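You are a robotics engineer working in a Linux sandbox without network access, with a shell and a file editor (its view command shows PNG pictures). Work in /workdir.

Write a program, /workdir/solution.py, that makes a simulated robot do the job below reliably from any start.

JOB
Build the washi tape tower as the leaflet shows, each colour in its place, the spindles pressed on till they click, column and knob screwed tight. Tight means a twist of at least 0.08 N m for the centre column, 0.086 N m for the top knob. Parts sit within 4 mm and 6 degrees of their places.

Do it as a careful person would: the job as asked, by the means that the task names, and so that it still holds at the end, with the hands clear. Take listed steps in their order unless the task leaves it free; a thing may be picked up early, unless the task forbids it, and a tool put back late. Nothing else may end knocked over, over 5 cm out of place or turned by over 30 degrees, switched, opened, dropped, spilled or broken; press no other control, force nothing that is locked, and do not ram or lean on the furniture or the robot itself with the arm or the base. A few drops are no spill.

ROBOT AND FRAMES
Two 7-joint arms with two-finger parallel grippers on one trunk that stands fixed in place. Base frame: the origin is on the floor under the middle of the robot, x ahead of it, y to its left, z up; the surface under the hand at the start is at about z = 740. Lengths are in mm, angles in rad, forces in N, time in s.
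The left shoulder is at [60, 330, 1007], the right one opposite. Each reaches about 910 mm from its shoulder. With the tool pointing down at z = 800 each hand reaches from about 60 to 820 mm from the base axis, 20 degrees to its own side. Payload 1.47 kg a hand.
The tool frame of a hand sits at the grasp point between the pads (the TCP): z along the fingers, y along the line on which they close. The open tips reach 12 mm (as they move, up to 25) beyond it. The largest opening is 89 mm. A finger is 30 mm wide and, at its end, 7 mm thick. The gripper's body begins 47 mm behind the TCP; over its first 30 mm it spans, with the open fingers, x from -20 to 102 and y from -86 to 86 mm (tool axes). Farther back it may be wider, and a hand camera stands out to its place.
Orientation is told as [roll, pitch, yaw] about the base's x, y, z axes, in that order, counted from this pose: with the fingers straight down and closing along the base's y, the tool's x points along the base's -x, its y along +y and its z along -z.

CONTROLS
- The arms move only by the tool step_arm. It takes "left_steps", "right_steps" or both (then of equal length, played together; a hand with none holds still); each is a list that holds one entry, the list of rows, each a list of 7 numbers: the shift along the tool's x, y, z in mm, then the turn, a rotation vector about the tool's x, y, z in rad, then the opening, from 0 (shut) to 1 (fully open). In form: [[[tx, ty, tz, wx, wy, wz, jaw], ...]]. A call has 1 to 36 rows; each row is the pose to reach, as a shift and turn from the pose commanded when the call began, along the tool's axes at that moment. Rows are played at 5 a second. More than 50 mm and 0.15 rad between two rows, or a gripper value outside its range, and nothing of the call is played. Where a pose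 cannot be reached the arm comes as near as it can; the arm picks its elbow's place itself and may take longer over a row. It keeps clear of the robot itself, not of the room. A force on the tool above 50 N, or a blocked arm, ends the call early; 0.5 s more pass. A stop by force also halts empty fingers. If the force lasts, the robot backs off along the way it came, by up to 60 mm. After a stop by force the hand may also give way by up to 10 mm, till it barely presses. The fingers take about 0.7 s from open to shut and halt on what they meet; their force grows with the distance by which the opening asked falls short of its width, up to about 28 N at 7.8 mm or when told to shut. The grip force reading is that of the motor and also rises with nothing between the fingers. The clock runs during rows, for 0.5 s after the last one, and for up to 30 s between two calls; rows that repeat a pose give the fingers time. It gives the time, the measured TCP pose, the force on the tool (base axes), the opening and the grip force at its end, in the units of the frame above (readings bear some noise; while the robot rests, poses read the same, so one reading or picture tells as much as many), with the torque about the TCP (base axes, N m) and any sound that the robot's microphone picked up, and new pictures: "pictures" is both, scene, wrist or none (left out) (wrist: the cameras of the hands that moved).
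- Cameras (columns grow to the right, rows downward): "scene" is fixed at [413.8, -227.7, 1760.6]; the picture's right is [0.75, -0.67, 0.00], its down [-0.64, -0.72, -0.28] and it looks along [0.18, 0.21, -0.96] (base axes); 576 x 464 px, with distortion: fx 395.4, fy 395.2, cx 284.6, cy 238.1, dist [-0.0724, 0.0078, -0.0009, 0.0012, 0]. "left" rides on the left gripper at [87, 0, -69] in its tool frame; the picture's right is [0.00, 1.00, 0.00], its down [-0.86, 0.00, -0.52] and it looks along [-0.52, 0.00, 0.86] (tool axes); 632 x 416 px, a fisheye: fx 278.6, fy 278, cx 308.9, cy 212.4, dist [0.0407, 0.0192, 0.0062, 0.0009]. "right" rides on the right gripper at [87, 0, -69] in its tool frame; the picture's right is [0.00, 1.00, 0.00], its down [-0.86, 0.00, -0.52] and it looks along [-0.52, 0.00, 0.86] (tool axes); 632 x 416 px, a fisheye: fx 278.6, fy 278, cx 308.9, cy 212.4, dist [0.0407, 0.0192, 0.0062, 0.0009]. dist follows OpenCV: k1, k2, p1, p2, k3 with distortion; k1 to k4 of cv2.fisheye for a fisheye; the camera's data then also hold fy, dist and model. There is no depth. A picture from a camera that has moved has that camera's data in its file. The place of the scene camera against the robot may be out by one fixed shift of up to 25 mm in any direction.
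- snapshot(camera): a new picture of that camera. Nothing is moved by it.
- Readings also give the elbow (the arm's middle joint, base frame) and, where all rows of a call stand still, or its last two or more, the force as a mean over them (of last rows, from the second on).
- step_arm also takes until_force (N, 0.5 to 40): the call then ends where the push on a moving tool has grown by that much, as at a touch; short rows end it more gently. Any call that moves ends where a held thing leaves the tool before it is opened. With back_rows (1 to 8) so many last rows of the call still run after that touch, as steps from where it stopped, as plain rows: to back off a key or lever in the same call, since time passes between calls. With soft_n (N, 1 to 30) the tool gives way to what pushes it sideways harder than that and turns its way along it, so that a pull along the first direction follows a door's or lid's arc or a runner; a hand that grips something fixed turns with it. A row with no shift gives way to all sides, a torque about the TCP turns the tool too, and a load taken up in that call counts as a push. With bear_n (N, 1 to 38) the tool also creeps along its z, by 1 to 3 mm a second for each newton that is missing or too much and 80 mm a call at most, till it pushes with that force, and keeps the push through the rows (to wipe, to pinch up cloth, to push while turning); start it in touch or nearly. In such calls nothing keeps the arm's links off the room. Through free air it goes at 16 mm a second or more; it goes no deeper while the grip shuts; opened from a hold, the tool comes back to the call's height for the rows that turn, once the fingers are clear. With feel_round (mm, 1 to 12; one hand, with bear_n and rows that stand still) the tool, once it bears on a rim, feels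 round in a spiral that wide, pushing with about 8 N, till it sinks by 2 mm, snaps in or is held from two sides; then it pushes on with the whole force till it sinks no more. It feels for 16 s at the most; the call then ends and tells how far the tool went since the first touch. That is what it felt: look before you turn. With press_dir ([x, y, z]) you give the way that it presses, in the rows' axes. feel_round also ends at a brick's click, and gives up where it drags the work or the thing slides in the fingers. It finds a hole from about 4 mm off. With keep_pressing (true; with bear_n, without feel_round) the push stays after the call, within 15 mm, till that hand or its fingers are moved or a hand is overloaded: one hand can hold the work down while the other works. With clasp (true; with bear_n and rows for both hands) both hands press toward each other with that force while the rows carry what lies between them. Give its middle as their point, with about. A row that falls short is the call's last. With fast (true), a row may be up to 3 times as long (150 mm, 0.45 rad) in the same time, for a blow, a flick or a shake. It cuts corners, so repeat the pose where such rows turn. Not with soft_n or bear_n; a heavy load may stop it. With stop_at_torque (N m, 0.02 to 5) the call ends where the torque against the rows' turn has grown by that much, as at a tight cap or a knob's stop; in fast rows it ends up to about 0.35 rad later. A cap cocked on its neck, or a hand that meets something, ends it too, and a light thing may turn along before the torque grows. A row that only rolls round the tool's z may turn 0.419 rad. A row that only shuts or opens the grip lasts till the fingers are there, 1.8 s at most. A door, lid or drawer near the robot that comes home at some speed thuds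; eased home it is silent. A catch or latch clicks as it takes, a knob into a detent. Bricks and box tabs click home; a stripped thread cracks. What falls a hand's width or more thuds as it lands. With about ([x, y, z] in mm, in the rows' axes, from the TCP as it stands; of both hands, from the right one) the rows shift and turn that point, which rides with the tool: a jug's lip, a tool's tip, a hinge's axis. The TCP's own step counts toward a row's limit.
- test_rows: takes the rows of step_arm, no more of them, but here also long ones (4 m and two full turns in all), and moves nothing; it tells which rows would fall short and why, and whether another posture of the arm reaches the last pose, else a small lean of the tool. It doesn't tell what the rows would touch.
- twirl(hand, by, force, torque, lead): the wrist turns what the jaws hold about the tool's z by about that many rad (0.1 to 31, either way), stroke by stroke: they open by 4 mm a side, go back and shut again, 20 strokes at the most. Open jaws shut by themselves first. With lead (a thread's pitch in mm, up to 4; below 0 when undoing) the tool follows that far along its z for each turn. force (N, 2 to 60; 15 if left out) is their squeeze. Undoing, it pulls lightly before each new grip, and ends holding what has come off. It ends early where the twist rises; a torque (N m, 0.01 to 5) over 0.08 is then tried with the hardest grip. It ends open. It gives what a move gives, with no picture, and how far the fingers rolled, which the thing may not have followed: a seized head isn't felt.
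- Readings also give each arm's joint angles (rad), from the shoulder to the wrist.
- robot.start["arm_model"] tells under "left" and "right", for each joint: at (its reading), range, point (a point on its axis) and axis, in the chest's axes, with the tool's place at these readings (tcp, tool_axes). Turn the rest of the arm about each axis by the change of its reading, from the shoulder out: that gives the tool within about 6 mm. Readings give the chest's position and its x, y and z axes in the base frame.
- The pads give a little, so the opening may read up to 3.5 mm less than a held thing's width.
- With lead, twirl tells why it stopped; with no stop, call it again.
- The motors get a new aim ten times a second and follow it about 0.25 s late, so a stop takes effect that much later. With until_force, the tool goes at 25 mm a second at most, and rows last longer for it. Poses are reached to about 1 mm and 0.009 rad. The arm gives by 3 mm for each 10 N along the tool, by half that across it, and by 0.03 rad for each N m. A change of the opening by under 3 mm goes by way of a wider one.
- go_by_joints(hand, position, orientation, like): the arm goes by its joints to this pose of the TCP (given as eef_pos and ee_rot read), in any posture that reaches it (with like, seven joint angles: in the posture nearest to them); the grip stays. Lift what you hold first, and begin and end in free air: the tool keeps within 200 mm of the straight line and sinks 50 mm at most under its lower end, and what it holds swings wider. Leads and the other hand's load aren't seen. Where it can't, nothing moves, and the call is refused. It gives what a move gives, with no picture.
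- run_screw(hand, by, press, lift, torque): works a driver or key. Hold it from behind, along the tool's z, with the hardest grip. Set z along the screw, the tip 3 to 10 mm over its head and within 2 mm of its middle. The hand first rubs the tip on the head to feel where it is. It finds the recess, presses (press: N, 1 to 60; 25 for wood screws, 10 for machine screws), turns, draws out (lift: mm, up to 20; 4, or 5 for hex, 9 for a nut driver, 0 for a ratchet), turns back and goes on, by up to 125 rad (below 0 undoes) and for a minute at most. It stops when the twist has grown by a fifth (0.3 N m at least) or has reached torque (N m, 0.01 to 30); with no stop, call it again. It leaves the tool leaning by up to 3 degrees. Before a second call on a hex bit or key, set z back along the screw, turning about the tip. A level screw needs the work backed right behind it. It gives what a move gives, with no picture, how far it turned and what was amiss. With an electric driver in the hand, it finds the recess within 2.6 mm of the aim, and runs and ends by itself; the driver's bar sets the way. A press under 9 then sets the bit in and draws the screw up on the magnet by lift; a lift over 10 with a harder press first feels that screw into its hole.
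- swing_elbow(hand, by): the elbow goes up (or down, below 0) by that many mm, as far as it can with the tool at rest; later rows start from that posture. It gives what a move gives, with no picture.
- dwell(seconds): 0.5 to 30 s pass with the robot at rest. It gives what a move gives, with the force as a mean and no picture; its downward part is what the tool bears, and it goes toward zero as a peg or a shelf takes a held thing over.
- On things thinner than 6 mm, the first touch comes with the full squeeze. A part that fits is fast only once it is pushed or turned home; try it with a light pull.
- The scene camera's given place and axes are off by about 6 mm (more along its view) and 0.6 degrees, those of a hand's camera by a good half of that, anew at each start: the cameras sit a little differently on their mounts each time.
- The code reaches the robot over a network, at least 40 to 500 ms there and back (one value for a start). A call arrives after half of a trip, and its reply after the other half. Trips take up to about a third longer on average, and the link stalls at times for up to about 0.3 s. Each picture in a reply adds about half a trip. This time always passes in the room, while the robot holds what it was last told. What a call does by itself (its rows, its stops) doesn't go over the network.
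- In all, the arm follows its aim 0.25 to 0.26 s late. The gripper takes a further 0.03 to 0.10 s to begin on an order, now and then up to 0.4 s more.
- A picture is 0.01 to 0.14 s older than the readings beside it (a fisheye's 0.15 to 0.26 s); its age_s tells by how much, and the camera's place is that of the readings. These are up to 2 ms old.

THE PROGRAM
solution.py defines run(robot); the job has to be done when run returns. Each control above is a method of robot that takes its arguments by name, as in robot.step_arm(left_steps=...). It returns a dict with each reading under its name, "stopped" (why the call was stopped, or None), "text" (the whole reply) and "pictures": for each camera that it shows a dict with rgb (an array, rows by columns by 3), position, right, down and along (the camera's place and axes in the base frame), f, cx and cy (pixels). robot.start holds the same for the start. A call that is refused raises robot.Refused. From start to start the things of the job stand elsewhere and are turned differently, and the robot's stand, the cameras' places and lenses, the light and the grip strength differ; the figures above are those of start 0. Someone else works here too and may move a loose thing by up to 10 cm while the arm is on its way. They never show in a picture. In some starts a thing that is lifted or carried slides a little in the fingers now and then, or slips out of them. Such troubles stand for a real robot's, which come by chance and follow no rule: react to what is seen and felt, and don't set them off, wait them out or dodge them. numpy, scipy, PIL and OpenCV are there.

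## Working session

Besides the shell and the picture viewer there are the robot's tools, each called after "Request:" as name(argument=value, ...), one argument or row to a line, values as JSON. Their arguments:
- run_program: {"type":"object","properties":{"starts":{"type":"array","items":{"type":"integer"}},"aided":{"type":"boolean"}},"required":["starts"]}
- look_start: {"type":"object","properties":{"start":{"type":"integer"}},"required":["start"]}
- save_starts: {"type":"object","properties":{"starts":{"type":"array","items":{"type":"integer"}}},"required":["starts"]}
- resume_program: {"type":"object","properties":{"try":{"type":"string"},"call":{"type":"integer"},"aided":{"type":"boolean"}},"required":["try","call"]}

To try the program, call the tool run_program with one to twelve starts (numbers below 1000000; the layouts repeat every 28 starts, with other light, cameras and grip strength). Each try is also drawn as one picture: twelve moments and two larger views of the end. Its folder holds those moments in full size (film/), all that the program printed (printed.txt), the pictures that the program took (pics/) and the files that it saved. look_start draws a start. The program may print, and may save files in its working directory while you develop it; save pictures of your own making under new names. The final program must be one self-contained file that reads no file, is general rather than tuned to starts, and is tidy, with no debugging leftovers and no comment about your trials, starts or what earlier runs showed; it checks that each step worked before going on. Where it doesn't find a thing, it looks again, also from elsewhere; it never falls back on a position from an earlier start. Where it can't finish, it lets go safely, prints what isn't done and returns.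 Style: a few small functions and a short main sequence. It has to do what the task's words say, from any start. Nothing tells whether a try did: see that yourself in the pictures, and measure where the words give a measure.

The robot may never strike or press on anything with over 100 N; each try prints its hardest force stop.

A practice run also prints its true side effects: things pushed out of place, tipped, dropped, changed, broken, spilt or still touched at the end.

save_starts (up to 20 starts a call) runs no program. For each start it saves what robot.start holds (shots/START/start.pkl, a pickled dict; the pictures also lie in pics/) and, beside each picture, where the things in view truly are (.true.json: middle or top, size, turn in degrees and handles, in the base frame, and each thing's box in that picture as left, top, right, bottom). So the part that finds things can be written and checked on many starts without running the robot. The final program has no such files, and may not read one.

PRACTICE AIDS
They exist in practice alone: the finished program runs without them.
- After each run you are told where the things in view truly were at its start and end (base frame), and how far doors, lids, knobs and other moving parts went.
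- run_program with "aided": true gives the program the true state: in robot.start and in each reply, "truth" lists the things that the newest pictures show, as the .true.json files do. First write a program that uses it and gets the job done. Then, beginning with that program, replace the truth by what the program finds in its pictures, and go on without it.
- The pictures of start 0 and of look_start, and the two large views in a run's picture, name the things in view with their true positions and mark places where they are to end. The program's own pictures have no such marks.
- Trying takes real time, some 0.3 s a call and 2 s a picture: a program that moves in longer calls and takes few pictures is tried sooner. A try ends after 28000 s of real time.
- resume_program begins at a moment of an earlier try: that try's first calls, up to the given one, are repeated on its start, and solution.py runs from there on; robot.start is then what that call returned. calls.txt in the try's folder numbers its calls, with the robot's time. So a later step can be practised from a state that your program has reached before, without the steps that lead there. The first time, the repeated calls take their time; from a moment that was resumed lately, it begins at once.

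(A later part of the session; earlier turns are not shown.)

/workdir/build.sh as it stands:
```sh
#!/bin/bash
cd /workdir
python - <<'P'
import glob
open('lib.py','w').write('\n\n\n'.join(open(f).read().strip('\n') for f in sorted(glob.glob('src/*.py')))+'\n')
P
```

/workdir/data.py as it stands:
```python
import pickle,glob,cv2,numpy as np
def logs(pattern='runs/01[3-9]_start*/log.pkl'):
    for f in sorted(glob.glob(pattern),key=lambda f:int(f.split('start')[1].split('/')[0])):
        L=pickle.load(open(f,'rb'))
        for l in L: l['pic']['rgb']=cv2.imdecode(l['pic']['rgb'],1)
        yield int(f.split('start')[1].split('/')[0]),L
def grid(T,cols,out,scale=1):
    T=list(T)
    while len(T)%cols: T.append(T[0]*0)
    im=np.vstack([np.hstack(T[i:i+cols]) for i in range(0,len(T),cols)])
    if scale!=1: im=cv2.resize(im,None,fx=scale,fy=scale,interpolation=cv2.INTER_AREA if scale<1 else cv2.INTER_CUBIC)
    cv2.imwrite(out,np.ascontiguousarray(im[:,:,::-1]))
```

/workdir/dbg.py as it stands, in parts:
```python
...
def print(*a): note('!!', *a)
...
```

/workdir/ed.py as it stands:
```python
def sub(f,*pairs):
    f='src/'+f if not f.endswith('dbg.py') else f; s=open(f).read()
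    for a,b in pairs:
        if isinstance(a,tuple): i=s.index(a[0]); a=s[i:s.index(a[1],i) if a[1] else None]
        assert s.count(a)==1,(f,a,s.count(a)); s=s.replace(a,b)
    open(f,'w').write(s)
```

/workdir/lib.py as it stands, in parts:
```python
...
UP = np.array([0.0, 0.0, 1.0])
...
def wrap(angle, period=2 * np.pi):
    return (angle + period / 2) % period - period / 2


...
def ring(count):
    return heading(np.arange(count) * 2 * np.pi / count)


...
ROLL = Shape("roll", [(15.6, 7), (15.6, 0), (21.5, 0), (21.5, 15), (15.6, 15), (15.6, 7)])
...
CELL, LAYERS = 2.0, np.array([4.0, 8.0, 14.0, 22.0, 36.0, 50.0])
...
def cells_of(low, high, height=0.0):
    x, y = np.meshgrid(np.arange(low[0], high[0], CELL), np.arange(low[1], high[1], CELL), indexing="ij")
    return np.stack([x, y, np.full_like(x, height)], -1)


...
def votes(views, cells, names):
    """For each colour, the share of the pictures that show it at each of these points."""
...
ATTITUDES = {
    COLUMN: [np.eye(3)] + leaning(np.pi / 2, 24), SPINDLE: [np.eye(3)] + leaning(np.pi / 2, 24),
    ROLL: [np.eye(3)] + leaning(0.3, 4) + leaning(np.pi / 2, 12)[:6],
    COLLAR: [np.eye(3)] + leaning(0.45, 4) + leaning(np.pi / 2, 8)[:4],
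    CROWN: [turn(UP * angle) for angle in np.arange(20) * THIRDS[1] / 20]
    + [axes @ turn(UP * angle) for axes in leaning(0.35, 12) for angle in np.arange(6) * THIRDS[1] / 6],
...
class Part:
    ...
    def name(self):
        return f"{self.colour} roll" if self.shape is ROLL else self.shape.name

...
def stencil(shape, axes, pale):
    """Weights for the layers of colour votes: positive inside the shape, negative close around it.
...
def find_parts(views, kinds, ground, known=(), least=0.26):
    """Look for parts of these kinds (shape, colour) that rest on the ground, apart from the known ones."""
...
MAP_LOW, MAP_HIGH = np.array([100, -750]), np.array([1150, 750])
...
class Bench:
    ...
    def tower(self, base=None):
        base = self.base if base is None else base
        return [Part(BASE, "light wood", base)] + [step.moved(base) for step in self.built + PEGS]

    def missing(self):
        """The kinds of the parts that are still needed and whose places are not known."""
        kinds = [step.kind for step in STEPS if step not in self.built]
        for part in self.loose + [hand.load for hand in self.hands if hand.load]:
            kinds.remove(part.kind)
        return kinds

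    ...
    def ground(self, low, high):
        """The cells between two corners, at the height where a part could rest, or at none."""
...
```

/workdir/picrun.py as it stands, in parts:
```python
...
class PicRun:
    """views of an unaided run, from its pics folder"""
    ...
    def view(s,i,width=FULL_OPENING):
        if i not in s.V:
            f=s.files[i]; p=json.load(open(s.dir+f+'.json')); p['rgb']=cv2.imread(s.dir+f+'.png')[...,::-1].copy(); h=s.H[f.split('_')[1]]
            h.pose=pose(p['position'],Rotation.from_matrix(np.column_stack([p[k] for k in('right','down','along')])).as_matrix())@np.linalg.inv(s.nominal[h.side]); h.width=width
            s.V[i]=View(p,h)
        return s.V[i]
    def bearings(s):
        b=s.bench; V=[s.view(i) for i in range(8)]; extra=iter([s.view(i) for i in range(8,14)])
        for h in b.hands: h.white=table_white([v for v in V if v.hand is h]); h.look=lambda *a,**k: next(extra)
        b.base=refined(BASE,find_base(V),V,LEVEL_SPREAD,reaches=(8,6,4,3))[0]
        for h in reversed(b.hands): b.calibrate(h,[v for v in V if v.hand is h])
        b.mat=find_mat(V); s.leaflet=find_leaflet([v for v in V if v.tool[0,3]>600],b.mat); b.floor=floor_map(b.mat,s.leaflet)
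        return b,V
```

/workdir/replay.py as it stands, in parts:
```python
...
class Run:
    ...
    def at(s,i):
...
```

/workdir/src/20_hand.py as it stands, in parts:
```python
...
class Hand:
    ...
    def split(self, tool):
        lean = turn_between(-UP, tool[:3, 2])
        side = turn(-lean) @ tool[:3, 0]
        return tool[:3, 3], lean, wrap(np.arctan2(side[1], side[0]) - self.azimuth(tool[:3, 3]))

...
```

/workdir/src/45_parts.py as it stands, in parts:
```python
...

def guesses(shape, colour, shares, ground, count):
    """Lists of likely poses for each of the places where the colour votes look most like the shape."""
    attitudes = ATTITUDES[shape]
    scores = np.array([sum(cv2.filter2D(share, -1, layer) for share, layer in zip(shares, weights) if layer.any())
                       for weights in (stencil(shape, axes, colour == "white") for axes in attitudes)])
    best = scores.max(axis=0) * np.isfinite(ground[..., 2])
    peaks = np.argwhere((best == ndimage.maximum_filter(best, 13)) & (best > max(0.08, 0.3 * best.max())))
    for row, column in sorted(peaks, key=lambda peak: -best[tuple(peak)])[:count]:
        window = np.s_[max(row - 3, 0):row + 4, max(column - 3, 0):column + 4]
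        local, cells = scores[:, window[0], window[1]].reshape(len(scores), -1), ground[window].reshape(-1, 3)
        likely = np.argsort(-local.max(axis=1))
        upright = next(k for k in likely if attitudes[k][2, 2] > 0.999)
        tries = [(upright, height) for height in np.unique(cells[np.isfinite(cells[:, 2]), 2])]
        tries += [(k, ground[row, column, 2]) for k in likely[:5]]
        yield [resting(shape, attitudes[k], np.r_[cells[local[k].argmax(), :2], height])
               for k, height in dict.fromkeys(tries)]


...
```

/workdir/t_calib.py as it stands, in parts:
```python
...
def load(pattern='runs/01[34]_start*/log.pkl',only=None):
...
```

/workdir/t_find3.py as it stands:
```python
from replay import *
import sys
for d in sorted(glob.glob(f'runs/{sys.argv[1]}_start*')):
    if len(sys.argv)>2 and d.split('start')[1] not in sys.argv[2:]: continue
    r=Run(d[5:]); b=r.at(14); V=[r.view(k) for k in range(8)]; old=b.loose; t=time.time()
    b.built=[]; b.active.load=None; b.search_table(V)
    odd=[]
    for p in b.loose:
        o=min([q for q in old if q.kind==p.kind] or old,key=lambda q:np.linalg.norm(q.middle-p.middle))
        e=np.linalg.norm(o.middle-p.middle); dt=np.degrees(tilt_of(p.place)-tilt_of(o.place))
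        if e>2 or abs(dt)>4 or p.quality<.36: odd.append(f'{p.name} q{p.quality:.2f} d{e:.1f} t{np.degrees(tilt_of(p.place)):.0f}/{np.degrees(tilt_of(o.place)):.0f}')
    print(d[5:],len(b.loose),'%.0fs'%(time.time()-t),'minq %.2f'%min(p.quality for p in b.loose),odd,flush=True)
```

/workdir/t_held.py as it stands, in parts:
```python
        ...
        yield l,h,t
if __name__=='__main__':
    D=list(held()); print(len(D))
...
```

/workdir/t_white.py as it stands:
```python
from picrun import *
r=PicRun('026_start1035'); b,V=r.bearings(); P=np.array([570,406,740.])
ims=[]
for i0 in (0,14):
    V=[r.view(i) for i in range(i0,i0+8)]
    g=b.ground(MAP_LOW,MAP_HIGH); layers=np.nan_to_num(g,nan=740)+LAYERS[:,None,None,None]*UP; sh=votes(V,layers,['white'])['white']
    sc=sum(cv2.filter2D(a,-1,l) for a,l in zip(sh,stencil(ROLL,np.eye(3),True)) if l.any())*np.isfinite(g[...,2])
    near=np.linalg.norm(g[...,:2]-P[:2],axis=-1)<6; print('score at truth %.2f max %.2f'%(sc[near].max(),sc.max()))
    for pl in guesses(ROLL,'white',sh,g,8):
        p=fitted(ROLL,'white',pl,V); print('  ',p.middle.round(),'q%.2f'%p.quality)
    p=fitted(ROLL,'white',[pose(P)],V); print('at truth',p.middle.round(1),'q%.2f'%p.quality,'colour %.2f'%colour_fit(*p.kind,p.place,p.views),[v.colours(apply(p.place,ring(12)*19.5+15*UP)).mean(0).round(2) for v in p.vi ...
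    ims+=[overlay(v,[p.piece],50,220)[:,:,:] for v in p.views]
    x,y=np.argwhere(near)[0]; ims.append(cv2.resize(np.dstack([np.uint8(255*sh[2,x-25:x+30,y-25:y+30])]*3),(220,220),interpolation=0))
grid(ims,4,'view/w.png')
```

View /workdir/view/w.png

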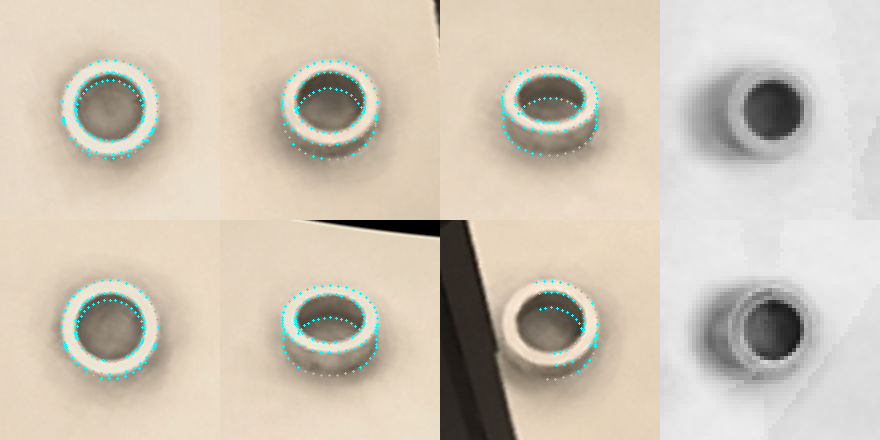

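```bash
cd /workdir && nproc && cat > mk_white.py <<'E'
from picrun import *
import sys, multiprocessing as mp
def one(name):
    try:
        if name.startswith('026'):
            r=PicRun(name); b,V=r.bearings()
        else:
            r=Run(name); b=r.at(14); V=[r.view(k) for k in range(8)]
        ref=[p.middle for p in b.loose if p.colour=='white']
        b.built=[]; b.active.load=None; b.loose=[]
        kinds=[k for k in b.missing() if k[1] not in('white','black')]
        b.loose=find_parts(V,kinds,b.ground(MAP_LOW,MAP_HIGH),b.tower())
        g=b.ground(MAP_LOW,MAP_HIGH); g0=g.copy()
        layers=np.nan_to_num(g,nan=740)+LAYERS[:,None,None,None]*UP
        sh=votes(V,layers,['white'])['white']
        pickle.dump(dict(g=g,sh=sh,ref=ref),open(f'white/{name}.pkl','wb'))
        return name,ref
    except Exception as e: return name,repr(e)
if __name__=='__main__':
    os.makedirs('white',exist_ok=True); cv2.setNumThreads(1)
    names=[d[5:] for k in ('019','020','022','023','024','025','026') for d in sorted(glob.glob(f'runs/{k}_start*'))]
    with mp.Pool(4) as p:
        for x in p.imap(one,names): print(x,flush=True)
E
OMP_NUM_THREADS=1 OPENBLAS_NUM_THREADS=1 timeout 570 python mk_white.py
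```

```text
2
('019_start0', [array([373.92, 214.14, 747.49])])
('019_start1', [array([ 399.32, -103.04,  747.51])])
('019_start3', [array([526.  , 210.05, 756.51])])
('019_start9', [array([485.03, 204.21, 747.51])])
('020_start0', [array([373.97, 214.22, 747.52])])
('020_start10', [array([552.21,  95.12, 756.51])])
('020_start11', [array([417.02, 131.53, 747.49])])
('020_start12', [array([371.45, 192.84, 747.48])])
('020_start2', [array([554.65, 327.73, 747.53])])
('020_start21', [array([682.31, 382.44, 747.5 ])])
('020_start23', [array([322.69, 167.29, 747.47])])
('020_start4', [array([721.16, 227.15, 756.48])])
('020_start5', [array([308.72,   6.42, 747.48])])
('020_start6', [array([609.55, 400.02, 747.5 ])])
('020_start7', [array([550.86, 143.45, 756.55])])
('020_start8', [array([400.23,  94.63, 747.54])])
('022_start12', [array([371.55, 193.41, 747.48])])
('022_start13', [array([ 417.95, -157.15,  747.48])])
('022_start14', [array([431.04, -54.8 , 747.52])])
('022_start15', [array([530.24, 261.91, 755.65])])
('022_start16', [array([602.8 , 329.5 , 747.47])])
('022_start17', [array([ 369.97, -102.47,  747.49])])
('022_start18', [array([586.29, 251.93, 747.54])])
('022_start19', [array([463.38, 173.22, 756.45])])
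('022_start20', [array([494.76, 272.34, 747.52])])
('022_start22', [array([537.19,  46.32, 756.5 ])])
('022_start23', [array([322.54, 166.72, 747.5 ])])
('022_start24', [])
```

```bash
cd /workdir && sed -i "s/for k in ('019','020','022','023','024','025','026') for d in sorted(glob.glob(f'runs\/{k}_start\*'))\]/for k in ('023','026') for d in sorted(glob.glob(f'runs\/{k}_start*')) if not os.path.exists(f'white\/{d[5:]}.pkl')]/; s/Pool(4)/Pool(2)/" mk_white.py && OMP_NUM_THREADS=1 OPENBLAS_NUM_THREADS=1 timeout 570 python mk_white.py; ls white | wc -l
```

```text
('023_start24', [array([615.93, 223.11, 756.48])])
('023_start25', [array([620.08, 271.68, 752.56])])
('023_start26', [array([563.17, 166.21, 756.48])])
('023_start27', [array([569.75, 405.84, 747.49])])
('026_start1009', [])
('026_start1010', [])
('026_start1012', [])
('026_start1013', [])
('026_start1014', [])
('026_start1015', [])
('026_start1017', [])
('026_start1018', [])
('026_start1029', [])
('026_start1031', [])
('026_start1034', [])
('026_start1035', [])
44
```

```bash
cd /workdir && cat > t_white2.py <<'E'
from dev import *
import os
D={f[:-4]:pickle.load(open('white/'+f,'rb')) for f in sorted(os.listdir('white'))}
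REF={}
for n,d in D.items():
    if d['ref']: REF[int(n.split('start')[1])%28]=d['ref'][0]
def conv(sh,w): return sum(cv2.filter2D(a,-1,l) for a,l in zip(sh,w) if l.any())
def old(sh): return np.max([conv(sh,stencil(ROLL,a,True)) for a in ATTITUDES[ROLL]],0)
def dip(k,s):
    return lambda sh,o: o-k*s*ndimage.gaussian_gradient_magnitude(sh[2],s)
c=cells_of((-30,-30),(31,31)); R=np.hypot(c[...,0],c[...,1]); A=np.arctan2(c[...,1],c[...,0])
def sect(n):
    def f(sh,o):
        hole=R<13; rim=(R>16)&(R<21)
        return np.min([cv2.filter2D(sh[2],-1,np.float32(m/m.sum()-hole/hole.sum())) for m in [rim&(abs(wrap(A-a))<np.pi/n) for a in np.arange(n)*2*np.pi/n]],0)
    return f
M={'old':lambda sh,o:o,'dip.5/5':dip(.5,5),'dip1/5':dip(1,5),'dip1/8':dip(1,8),'sect4':sect(4),'sect6':sect(6)}
print(list(M))
for n,d in D.items():
    P=REF[int(n.split('start')[1])%28]; g=d['g']; o=old(d['sh']); row=[]
    for k,f in M.items():
        s=f(d['sh'],o)*np.isfinite(g[...,2]); pk=np.argwhere((s==ndimage.maximum_filter(s,13))&(s>0.02)); pk=pk[np.argsort(-s[tuple(pk.T)])]
        dist=np.linalg.norm(g[tuple(pk.T)][:,:2]-P[:2],axis=1); hit=np.flatnonzero(dist<8); other=s[tuple(pk[dist>25][0])] if (dist>25).any() else 0
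        row.append('%2d %.2f/%.2f'%(hit[0],s[tuple(pk[hit[0]])],other) if len(hit) else ' - ----/%.2f'%other)
    print(n.ljust(14),'%3.0f'%P[2],' | '.join(row))
E
python t_white2.py
```

```text
['old', 'dip.5/5', 'dip1/5', 'dip1/8', 'sect4', 'sect6']
019_start0     748  0 0.28/0.26 |  0 0.27/0.23 |  0 0.27/0.20 |  0 0.23/0.17 |  0 0.55/0.36 |  0 0.54/0.36
019_start1     748  0 0.37/0.23 |  0 0.36/0.21 |  0 0.35/0.19 |  0 0.27/0.13 |  0 0.51/0.31 |  0 0.53/0.31
019_start3     757  0 0.73/0.25 |  0 0.73/0.23 |  0 0.73/0.20 |  0 0.72/0.15 |  0 0.75/0.13 |  0 0.74/0.14
019_start9     748  0 0.29/0.23 |  0 0.27/0.21 |  0 0.26/0.19 |  1 0.17/0.17 |  0 0.51/0.09 |  0 0.50/0.10
020_start0     748  0 0.30/0.28 |  0 0.29/0.25 |  0 0.29/0.21 |  0 0.24/0.17 |  0 0.58/0.25 |  0 0.58/0.26
020_start10    757  0 0.72/0.24 |  0 0.72/0.21 |  0 0.72/0.19 |  0 0.70/0.13 |  0 0.71/0.07 |  0 0.72/0.11
020_start11    747  0 0.30/0.17 |  0 0.29/0.15 |  0 0.29/0.14 |  0 0.26/0.12 |  0 0.55/0.08 |  0 0.54/0.11
020_start12    747  0 0.29/0.25 |  0 0.28/0.23 |  0 0.26/0.21 |  0 0.21/0.11 |  0 0.58/0.32 |  0 0.58/0.36
020_start2     748  1 0.28/0.31 |  1 0.28/0.28 |  0 0.27/0.26 |  0 0.23/0.16 |  0 0.60/0.50 |  0 0.60/0.50
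020_start21    748  0 0.28/0.25 |  0 0.26/0.22 |  0 0.25/0.20 |  0 0.24/0.16 |  0 0.61/0.12 |  0 0.61/0.11
020_start23    747  2 0.19/0.23 |  2 0.17/0.21 |  2 0.16/0.19 |  5 0.13/0.16 |  1 0.43/0.54 |  1 0.43/0.54
020_start4     756  0 0.63/0.32 |  0 0.61/0.29 |  0 0.59/0.27 |  0 0.51/0.16 |  0 0.71/0.32 |  0 0.70/0.29
020_start5     747  0 0.31/0.16 |  0 0.30/0.15 |  0 0.29/0.14 |  0 0.25/0.13 |  0 0.59/0.20 |  0 0.59/0.31
020_start6     748  0 0.28/0.24 |  0 0.27/0.22 |  0 0.26/0.20 |  0 0.22/0.15 |  0 0.61/0.16 |  0 0.59/0.17
020_start7     757  0 0.64/0.25 |  0 0.63/0.23 |  0 0.63/0.21 |  0 0.62/0.18 |  0 0.62/0.09 |  0 0.62/0.09
020_start8     748  0 0.33/0.20 |  0 0.32/0.17 |  0 0.31/0.16 |  0 0.32/0.16 |  0 0.57/0.07 |  0 0.58/0.07
022_start12    747  0 0.30/0.25 |  0 0.29/0.23 |  0 0.27/0.21 |  0 0.23/0.19 |  1 0.58/0.63 |  1 0.59/0.63
022_start13    747  0 0.33/0.19 |  0 0.32/0.15 |  0 0.31/0.15 |  0 0.31/0.16 |  0 0.56/0.44 |  0 0.55/0.38
022_start14    748  0 0.36/0.30 |  0 0.35/0.26 |  0 0.34/0.22 |  0 0.29/0.15 |  0 0.60/0.07 |  0 0.60/0.05
022_start15    756  3 0.19/0.24 |  1 0.19/0.21 |  1 0.19/0.19 | 32 0.05/0.16 |  0 0.34/0.07 |  0 0.32/0.06
022_start16    747  0 0.29/0.24 |  0 0.28/0.21 |  0 0.27/0.18 |  0 0.25/0.19 |  0 0.60/0.40 |  0 0.58/0.34
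022_start17    747  0 0.27/0.25 |  0 0.25/0.23 |  0 0.24/0.21 |  0 0.25/0.15 |  0 0.52/0.40 |  0 0.51/0.44
022_start18    748  0 0.23/0.18 |  0 0.21/0.17 |  0 0.20/0.17 |  0 0.18/0.16 |  0 0.42/0.10 |  0 0.42/0.12
022_start19    756  0 0.29/0.27 |  0 0.27/0.25 |  0 0.25/0.22 |  0 0.16/0.11 |  0 0.34/0.13 |  0 0.23/0.17
022_start20    748  0 0.24/0.21 |  0 0.23/0.19 |  0 0.23/0.17 |  0 0.20/0.15 |  0 0.51/0.10 |  0 0.51/0.07
022_start22    756  0 0.72/0.20 |  0 0.71/0.17 |  0 0.70/0.15 |  0 0.72/0.13 |  0 0.72/0.11 |  0 0.70/0.22
022_start23    747  1 0.20/0.23 |  1 0.19/0.20 |  0 0.19/0.18 |  3 0.14/0.16 |  1 0.45/0.58 |  1 0.45/0.58
022_start24    756  0 0.72/0.21 |  0 0.72/0.18 |  0 0.71/0.15 |  0 0.71/0.13 |  0 0.71/0.10 |  0 0.71/0.09
023_start24    756  0 0.72/0.23 |  0 0.72/0.21 |  0 0.72/0.18 |  0 0.71/0.17 |  0 0.70/0.12 |  0 0.71/0.11
023_start25    753  0 0.27/0.25 |  0 0.26/0.23 |  0 0.25/0.21 |  2 0.13/0.16 |  0 0.37/0.19 |  0 0.32/0.19
023_start26    756  0 0.63/0.25 |  0 0.62/0.23 |  0 0.61/0.21 |  0 0.61/0.14 |  0 0.63/0.13 |  0 0.62/0.20
023_start27    747  0 0.27/0.25 |  0 0.27/0.23 |  0 0.26/0.21 |  0 0.23/0.15 |  0 0.62/0.38 |  0 0.61/0.31
026_start1009  748  0 0.35/0.24 |  0 0.34/0.22 |  0 0.33/0.19 |  0 0.26/0.12 |  0 0.45/0.07 |  0 0.47/0.06
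026_start1010  748  0 0.29/0.28 |  0 0.28/0.25 |  0 0.27/0.22 |  0 0.25/0.19 |  0 0.63/0.11 |  0 0.61/0.10
026_start1012  756  0 0.64/0.25 |  0 0.62/0.23 |  0 0.59/0.20 |  0 0.52/0.17 |  0 0.75/0.08 |  0 0.73/0.12
026_start1013  747  0 0.32/0.17 |  0 0.31/0.16 |  0 0.30/0.15 |  0 0.27/0.15 |  0 0.60/0.18 |  0 0.60/0.09
026_start1014  748  0 0.33/0.25 |  0 0.32/0.22 |  0 0.30/0.20 |  0 0.26/0.14 |  0 0.68/0.16 |  0 0.67/0.18
026_start1015  757  0 0.64/0.29 |  0 0.63/0.25 |  0 0.63/0.22 |  0 0.63/0.16 |  0 0.65/0.12 |  0 0.63/0.15
026_start1017  748  0 0.32/0.24 |  0 0.30/0.22 |  0 0.29/0.20 |  0 0.20/0.16 |  0 0.54/0.14 |  0 0.53/0.14
026_start1018  757  0 0.59/0.17 |  0 0.58/0.14 |  0 0.58/0.12 |  0 0.56/0.11 |  0 0.60/0.11 |  0 0.58/0.13
026_start1029  748  0 0.34/0.25 |  0 0.33/0.23 |  0 0.32/0.20 |  0 0.29/0.15 |  0 0.65/0.41 |  0 0.65/0.40
026_start1031  747  1 0.26/0.27 |  0 0.25/0.24 |  0 0.23/0.21 |  0 0.18/0.16 |  0 0.58/0.14 |  0 0.56/0.12
026_start1034  756  0 0.61/0.22 |  0 0.60/0.19 |  0 0.60/0.17 |  0 0.60/0.14 |  0 0.61/0.33 |  0 0.62/0.27
026_start1035  747 45 0.13/0.26 | 16 0.12/0.24 | 14 0.11/0.22 | 12 0.08/0.15 |  0 0.47/0.30 |  0 0.46/0.39
```

```bash
cd /workdir && python - <<'E'
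from ed import sub
sub('45_parts.py',('''def guesses(shape, colour, shares, ground, count):''','''def hole_score(share):
    """How much the votes for a colour rise from a roll's hole to its rim, on the side where they rise least."""
    cells = cells_of((-22, -22), (23, 23))
    radius = np.linalg.norm(cells, axis=-1)
    hole, rim = radius < ROLL.radius - 8.5, abs(radius - ROLL.radius + 3) < 2.5
    sides = [rim & (cells @ side > 0.7 * radius) for side in ring(4)]
    return np.min([cv2.filter2D(share, -1, side / side.sum() - hole / hole.sum()) for side in sides], axis=0)


def guesses(shape, colour, shares, ground, count):'''),
('''    best = scores.max(axis=0) * np.isfinite(ground[..., 2])
''','''    if colour == "white":  # on the white table, its hole shows better than its outline
        scores[0] = np.maximum(scores[0], hole_score(shares[2]))
    best = scores.max(axis=0) * np.isfinite(ground[..., 2])
'''))
E
./build.sh && export OMP_NUM_THREADS=1 OPENBLAS_NUM_THREADS=1 && (python t_white.py | cut -c1-80 > /tmp/w1.txt & timeout 540 python t_find3.py 022 12 13 14 15 16 17 18 19 20 22 23; wait; cat /tmp/w1.txt)
```

```text
022_start12 16 33s minq 0.40 []
022_start13 16 38s minq 0.46 []
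022_start14 16 34s minq 0.47 []
022_start15 16 32s minq 0.34 ['purple roll q0.34 d0.0 t22/22']
022_start16 16 29s minq 0.49 []
022_start17 16 33s minq 0.33 ['green roll q0.34 d0.0 t0/0', 'black roll q0.33 d0.0 t0/0']
022_start18 16 33s minq 0.42 []
022_start19 16 34s minq 0.45 []
022_start20 16 35s minq 0.46 []
022_start22 16 32s minq 0.47 []
022_start23 16 33s minq 0.41 ['knob q0.53 d1.4 t69/77']
score at truth 0.13 max 0.24
   [570. 407. 748.] q0.60
   [212.   4. 748.] q0.00
   [350. 591. 752.] q0.10
   [208. 487. 755.] q0.18
   [371. 549. 747.] q0.02
   [246. 488. 762.] q0.11
   [216.  42. 753.] q0.02
   [905. 296. 747.] q0.09
at truth [570.4 407.2 747.5] q0.60 colour 0.61 [array([1.11, 1.17, 1.22], dtype=
score at truth 0.09 max 0.20
   [570. 407. 748.] q0.61
   [244. 311. 761.] q0.16
   [248. 390. 754.] q0.02
   [909. 298. 754.] q0.09
   [260. 360. 762.] q0.02
   [222. 309. 762.] q0.06
   [787. 274. 761.] q0.21
   [787. 253. 761.] q0.35
at truth [570.1 406.9 747.5] q0.61 colour 0.61 [array([1.11, 1.17, 1.2 ], dtype=
```

```bash
cd /workdir && for d in runs/026_start*; do echo "== $d $(tail -1 $d/calls.txt)"; cat $d/printed.txt; done
```

```text
== runs/026_start1009 423 1089.5 s step_arm
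Trying again: the purple roll is not to be seen on its seat.
The tower is built.
== runs/026_start1010 322 979.8 s step_arm
Trying again: the crown is not where it was.
The tower is built.
== runs/026_start1012 380 1003.4 s step_arm
The tower is built.
== runs/026_start1013 425 1160.6 s step_arm
Trying again: the red roll has shifted in the fingers.
Trying again: the red roll has shifted in the fingers.
The tower is built.
== runs/026_start1014 398 1041.7 s step_arm
Trying again: the knob has swung in the fingers.
Trying again: the knob is not where it was.
The tower is built.
== runs/026_start1015 355 1091.8 s step_arm
The tower is built.
== runs/026_start1017 465 1200.3 s step_arm
Trying again: the red roll is not to be seen on its seat.
Trying again: the fingers did not get hold of the crown.
The tower is built.
== runs/026_start1018 356 1031.3 s step_arm
The tower is built.
== runs/026_start1029 385 1033.0 s step_arm
The tower is built.
== runs/026_start1031 483 1188.0 s step_arm
Trying again: the green roll does not go home.
Trying again: the knob has swung in the fingers.
Trying again: the right hand did not get across.
Trying again: the knob is not where it was.
The tower is built.
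== runs/026_start1034 352 1031.6 s step_arm
Trying again: the knob has shifted in the fingers.
The tower is built.
== runs/026_start1035 506 1536.4 s step_arm
Trying again: the white roll is not to be seen.
Trying again: the white roll is not to be seen.
Trying again: the white roll is not to be seen.
Trying again: the white roll is not where it was.
Trying again: the white roll is not to be seen.
Trying again: the white roll is not where it was.
The tower is built.
```

```bash
cd /workdir && python - <<'E'
import glob, cv2, numpy as np, json
def sheet(d,n,out,cols=5):
    fs=sorted(glob.glob(d+'/pics/*.png'))[-n:]; T=[]
    for f in fs:
        im=cv2.imread(f)[60:380,150:470]; im=cv2.resize(im,(230,230),interpolation=cv2.INTER_AREA)
        p=json.load(open(f[:-3]+'json'))['position']
        cv2.putText(im,f.split('/')[-1][:-4]+' %d,%d,%d'%tuple(p),(3,14),0,0.42,(0,0,255),1); T.append(im)
    while len(T)%cols: T.append(0*T[0])
    cv2.imwrite(out,np.vstack([np.hstack(T[i:i+cols]) for i in range(0,len(T),cols)]))
sheet('runs/026_start1031',20,'view/a.png')
E
tail -75 runs/026_start1031/calls.txt | tr '\n' ';'
```

```text
409 877.0 s step_arm;410 877.8 s step_arm;411 878.8 s step_arm;412 879.6 s step_arm;413 880.3 s step_arm;414 883.5 s step_arm;415 886.5 s go_by_joints;416 889.6 s step_arm;417 891.9 s go_by_joints;418 893.4 s step_arm;419 895.6 s go_by_joints;420 897.1 s step_arm;421 904.0 s go_by_joints;422 907.1 s step_arm;423 911.6 s step_arm;424 912.4 s step_arm;425 913.2 s step_arm;426 915.0 s step_arm;427 915.7 s step_arm;428 916.5 s step_arm;429 917.3 s step_arm;430 918.4 s step_arm;431 919.9 s step_arm;432 921.9 s step_arm;433 923.5 s go_by_joints;434 926.5 s step_arm;435 932.1 s step_arm;436 932.9 s step_arm;437 935.9 s step_arm;438 936.9 s step_arm;439 938.1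 s step_arm;440 943.0 s step_arm;441 944.2 s step_arm;442 945.0 s step_arm;443 945.8 s step_arm;444 949.4 s step_arm;445 951.5 s go_by_joints;446 953.1 s step_arm;447 955.2 s go_by_joints;448 956.8 s step_arm;449 963.2 s go_by_joints;450 966.0 s step_arm;451 970.3 s step_arm;452 971.0 s step_arm;453 971.8 s step_arm;454 973.6 s step_arm;455 974.3 s step_arm;456 975.1 s step_arm;457 976.1 s step_arm;458 977.5 s step_arm;459 981.6 s step_arm;460 987.6 s step_arm;461 989.6 s step_arm;462 990.6 s step_arm;463 991.8 s step_arm;464 995.0 s step_arm;465 997.3 s go_by_joints;466 998.9 s step_arm;467 1003.3 s step_arm;468 1004.0 s step_arm;469 1005.8 s step_arm;470 1007.0 s step_arm;471 1008.4 s step_arm;472 1011.0 s step_arm;473 1012.4 s step_arm;474 1013.2 s step_arm;475 1015.7 s step_arm;476 1017.0 s step_arm;477 1081.6 s twirl;478 1144.2 s twirl;479 1180.8 s twirl;480 1181.8 s step_arm;481 1182.7 s step_arm;482 1184.2 s step_arm;483 1188.0 s step_arm;
```

View /workdir/view/a.png

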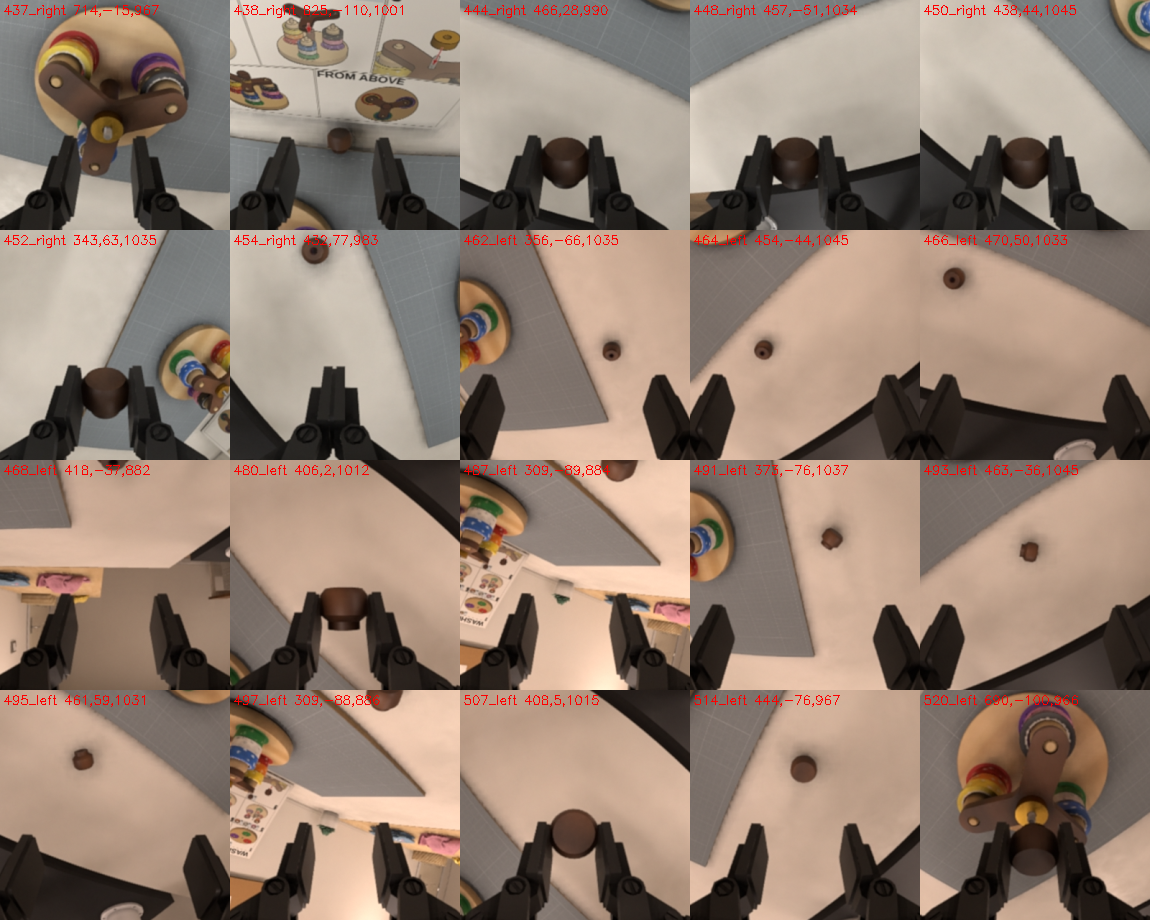

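```bash
cd /workdir && python - <<'E'
import glob
for d in sorted(glob.glob('runs/02[0236]_start*')):
    L=[l.split() for l in open(d+'/calls.txt') if l[0].isdigit()]
    print(d[5:],[round(float(b[1])-float(a[1])) for a,b in zip(L,L[1:]) if b[3]=='twirl'],end=' | ')
E
grep -h twirl runs/022_start1[234]/trace.txt | cut -c1-330 | head -16
```

```text
020_start0 [68, 62, 62, 34] | 020_start10 [60, 20, 62, 61, 33] | 020_start11 [69, 62, 62, 34] | 020_start12 [69] | 020_start2 [62, 21, 64, 61, 35] | 020_start21 [61, 20, 63, 61, 34] | 020_start23 [69] | 020_start4 [69, 63, 61, 34] | 020_start5 [61, 19, 65, 62, 34] | 020_start6 [61, 20, 62, 61, 34] | 020_start7 [60, 20, 62, 61, 34] | 020_start8 [68, 63, 61, 44] | 022_start12 [61, 20, 64, 61, 33] | 022_start13 [62, 20, 63, 60, 34] | 022_start14 [61, 20, 64, 61, 34] | 022_start15 [61, 19, 63, 61, 34] | 022_start16 [62, 20, 64, 61, 24] | 022_start17 [60, 21, 64, 62, 25] | 022_start18 [61, 22, 63, 60, 35] | 022_start19 [60, 20, 62, 60, 34] | 022_start20 [61, 20, 63, 61, 34] | 022_start22 [61, 20, 64, 61, 33] | 022_start23 [71, 65, 61, 23] | 022_start24 [61, 22, 64, 62, 34] | 023_start24 [68] | 023_start25 [68] | 023_start26 [68] | 023_start27 [69] | 026_start1009 [62, 20, 65, 61, 34] | 026_start1010 [68, 61, 61, 34] | 026_start1012 [69, 63, 61, 34] | 026_start1013 [60, 19, 64, 61, 32] | 026_start1014 [60, 21, 62, 61, 34] | 026_start1015 [61, 20, 65, 61, 34] | 026_start1017 [61, 21, 62, 61, 33] | 026_start1018 [61, 20, 63, 61, 34] | 026_start1029 [61, 20, 63, 61, 34] | 026_start1031 [68, 65, 63, 37] | 026_start1034 [60, 20, 64, 61, 34] | 026_start1035 [60, 19, 64, 63, 34] |       #55 t221 l twirl  [650.1, 98.5, 828.9] w 27.0 F [-0.6, 0.1, 0.5] j [-0.1  0.8  0.6  1.4 -0.5  1.1 -2.8] fingers rolled: 18.675 strokes: 7
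      #56 t240 l twirl  [649.8, 98.4, 829.4] w 26.5 F [0.1, -0.3, -0.7] j [ 0.3  0.7  0.1  1.4 -0.1  1.  -0.2] fingers rolled: 0.035 strokes: 2 stopped: the twist at the wrist rose to the torque asked for
      #321 t853 l twirl  [649.8, 98.7, 883.0] w 44.7 F [0.1, -0.2, 0.3] j [-0.   0.7  0.6  1.4 -0.4  1.2 -2.8] fingers rolled: 18.85 strokes: 7
      #322 t914 l twirl  [648.4, 99.0, 881.8] w 44.7 F [-0.5, 0.2, -0.7] j [-0.1  0.7  0.6  1.4 -0.4  1.1 -2.8] fingers rolled: 15.708 strokes: 6
      #323 t947 l twirl  [649.8, 98.7, 881.8] w 44.7 F [-0.1, 0.6, -0.1] j [ 0.3  0.6  0.1  1.4 -0.1  1.1 -0.2] fingers rolled: 3.211 strokes: 4 stopped: the twist at the wrist rose to the torque asked for
      #42 t194 r twirl  [631.3, -89.1, 829.9] w 26.4 F [0.4, 0.7, 0.6] j [ 0.7  0.7 -0.4  1.5  0.3  1.   2.9] fingers rolled: 18.675 strokes: 7
      #43 t214 r twirl  [631.2, -89.2, 829.4] w 26.4 F [-0.1, -0.3, 0.0] j [ 0.3  0.7  0.1  1.5 -0.1  1.   0.2] fingers rolled: 0.035 strokes: 2 stopped: the twist at the wrist rose to the torque asked for
      #331 t843 r twirl  [632.6, -89.1, 882.3] w 44.4 F [-0.6, 0.4, 0.2] j [ 0.7  0.6 -0.4  1.5  0.3  1.1  2.9] fingers rolled: 18.326 strokes: 7
      #332 t903 r twirl  [631.9, -89.5, 879.9] w 44.4 F [0.1, -0.3, 0.2] j [ 0.7  0.6 -0.4  1.5  0.3  1.1  2.9] fingers rolled: 15.708 strokes: 6
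      #333 t936 r twirl  [632.4, -89.4, 880.0] w 44.4 F [-0.8, 0.1, 0.0] j [ 0.3  0.6  0.2  1.4 -0.1  1.1 -0. ] fingers rolled: 4.084 strokes: 4 stopped: the twist at the wrist rose to the torque asked for
      #39 t185 l twirl  [632.0, -39.2, 830.2] w 27.3 F [-0.7, 0.1, -0.2] j [ 0.3  1.   0.6  1.1 -0.5  1.2 -2.7] fingers rolled: 18.675 strokes: 7
      #40 t206 l twirl  [632.2, -39.2, 829.9] w 26.4 F [0.3, -0.4, 0.6] j [ 0.5  0.9  0.1  1.1 -0.1  1.1  0.1] fingers rolled: 0.035 strokes: 2 stopped: the twist at the wrist rose to the torque asked for
      #356 t873 r twirl  [631.8, -39.5, 881.7] w 44.5 F [0.3, -0.8, 0.2] j [ 0.8  0.7 -0.4  1.3  0.3  1.2  2.9] fingers rolled: 18.85 strokes: 7
      #357 t934 r twirl  [632.0, -38.9, 881.0] w 44.5 F [0.3, 0.8, 0.0] j [ 0.7  0.7 -0.4  1.3  0.3  1.1  2.8] fingers rolled: 15.533 strokes: 6
      #358 t968 r twirl  [631.7, -39.5, 880.8] w 44.5 F [0.5, 0.0, 0.2] j [ 0.3  0.7  0.3  1.4 -0.2  1.1 -0.6] fingers rolled: 3.63 strokes: 4 stopped: the twist at the wrist rose to the torque asked for
```

```bash
cd /workdir && ./build.sh && cp lib.py solution.py && cp lib.py final_v2.py && md5sum solution.py && diff final_v1.py final_v2.py; python -c "import solution"
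```

```text
106368819857f6c6913eea668e7cbe01  solution.py
654a655,663
> def hole_score(share):
>     """How much the votes for a colour rise from a roll's hole to its rim, on the side where they rise least."""
>     cells = cells_of((-22, -22), (23, 23))
>     radius = np.linalg.norm(cells, axis=-1)
>     hole, rim = radius < ROLL.radius - 8.5, abs(radius - ROLL.radius + 3) < 2.5
>     sides = [rim & (cells @ side > 0.7 * radius) for side in ring(4)]
>     return np.min([cv2.filter2D(share, -1, side / side.sum() - hole / hole.sum()) for side in sides], axis=0)
> 
> 
659a669,670
>     if colour == "white":  # on the white table, its hole shows better than its outline
>         scores[0] = np.maximum(scores[0], hole_score(shares[2]))
```

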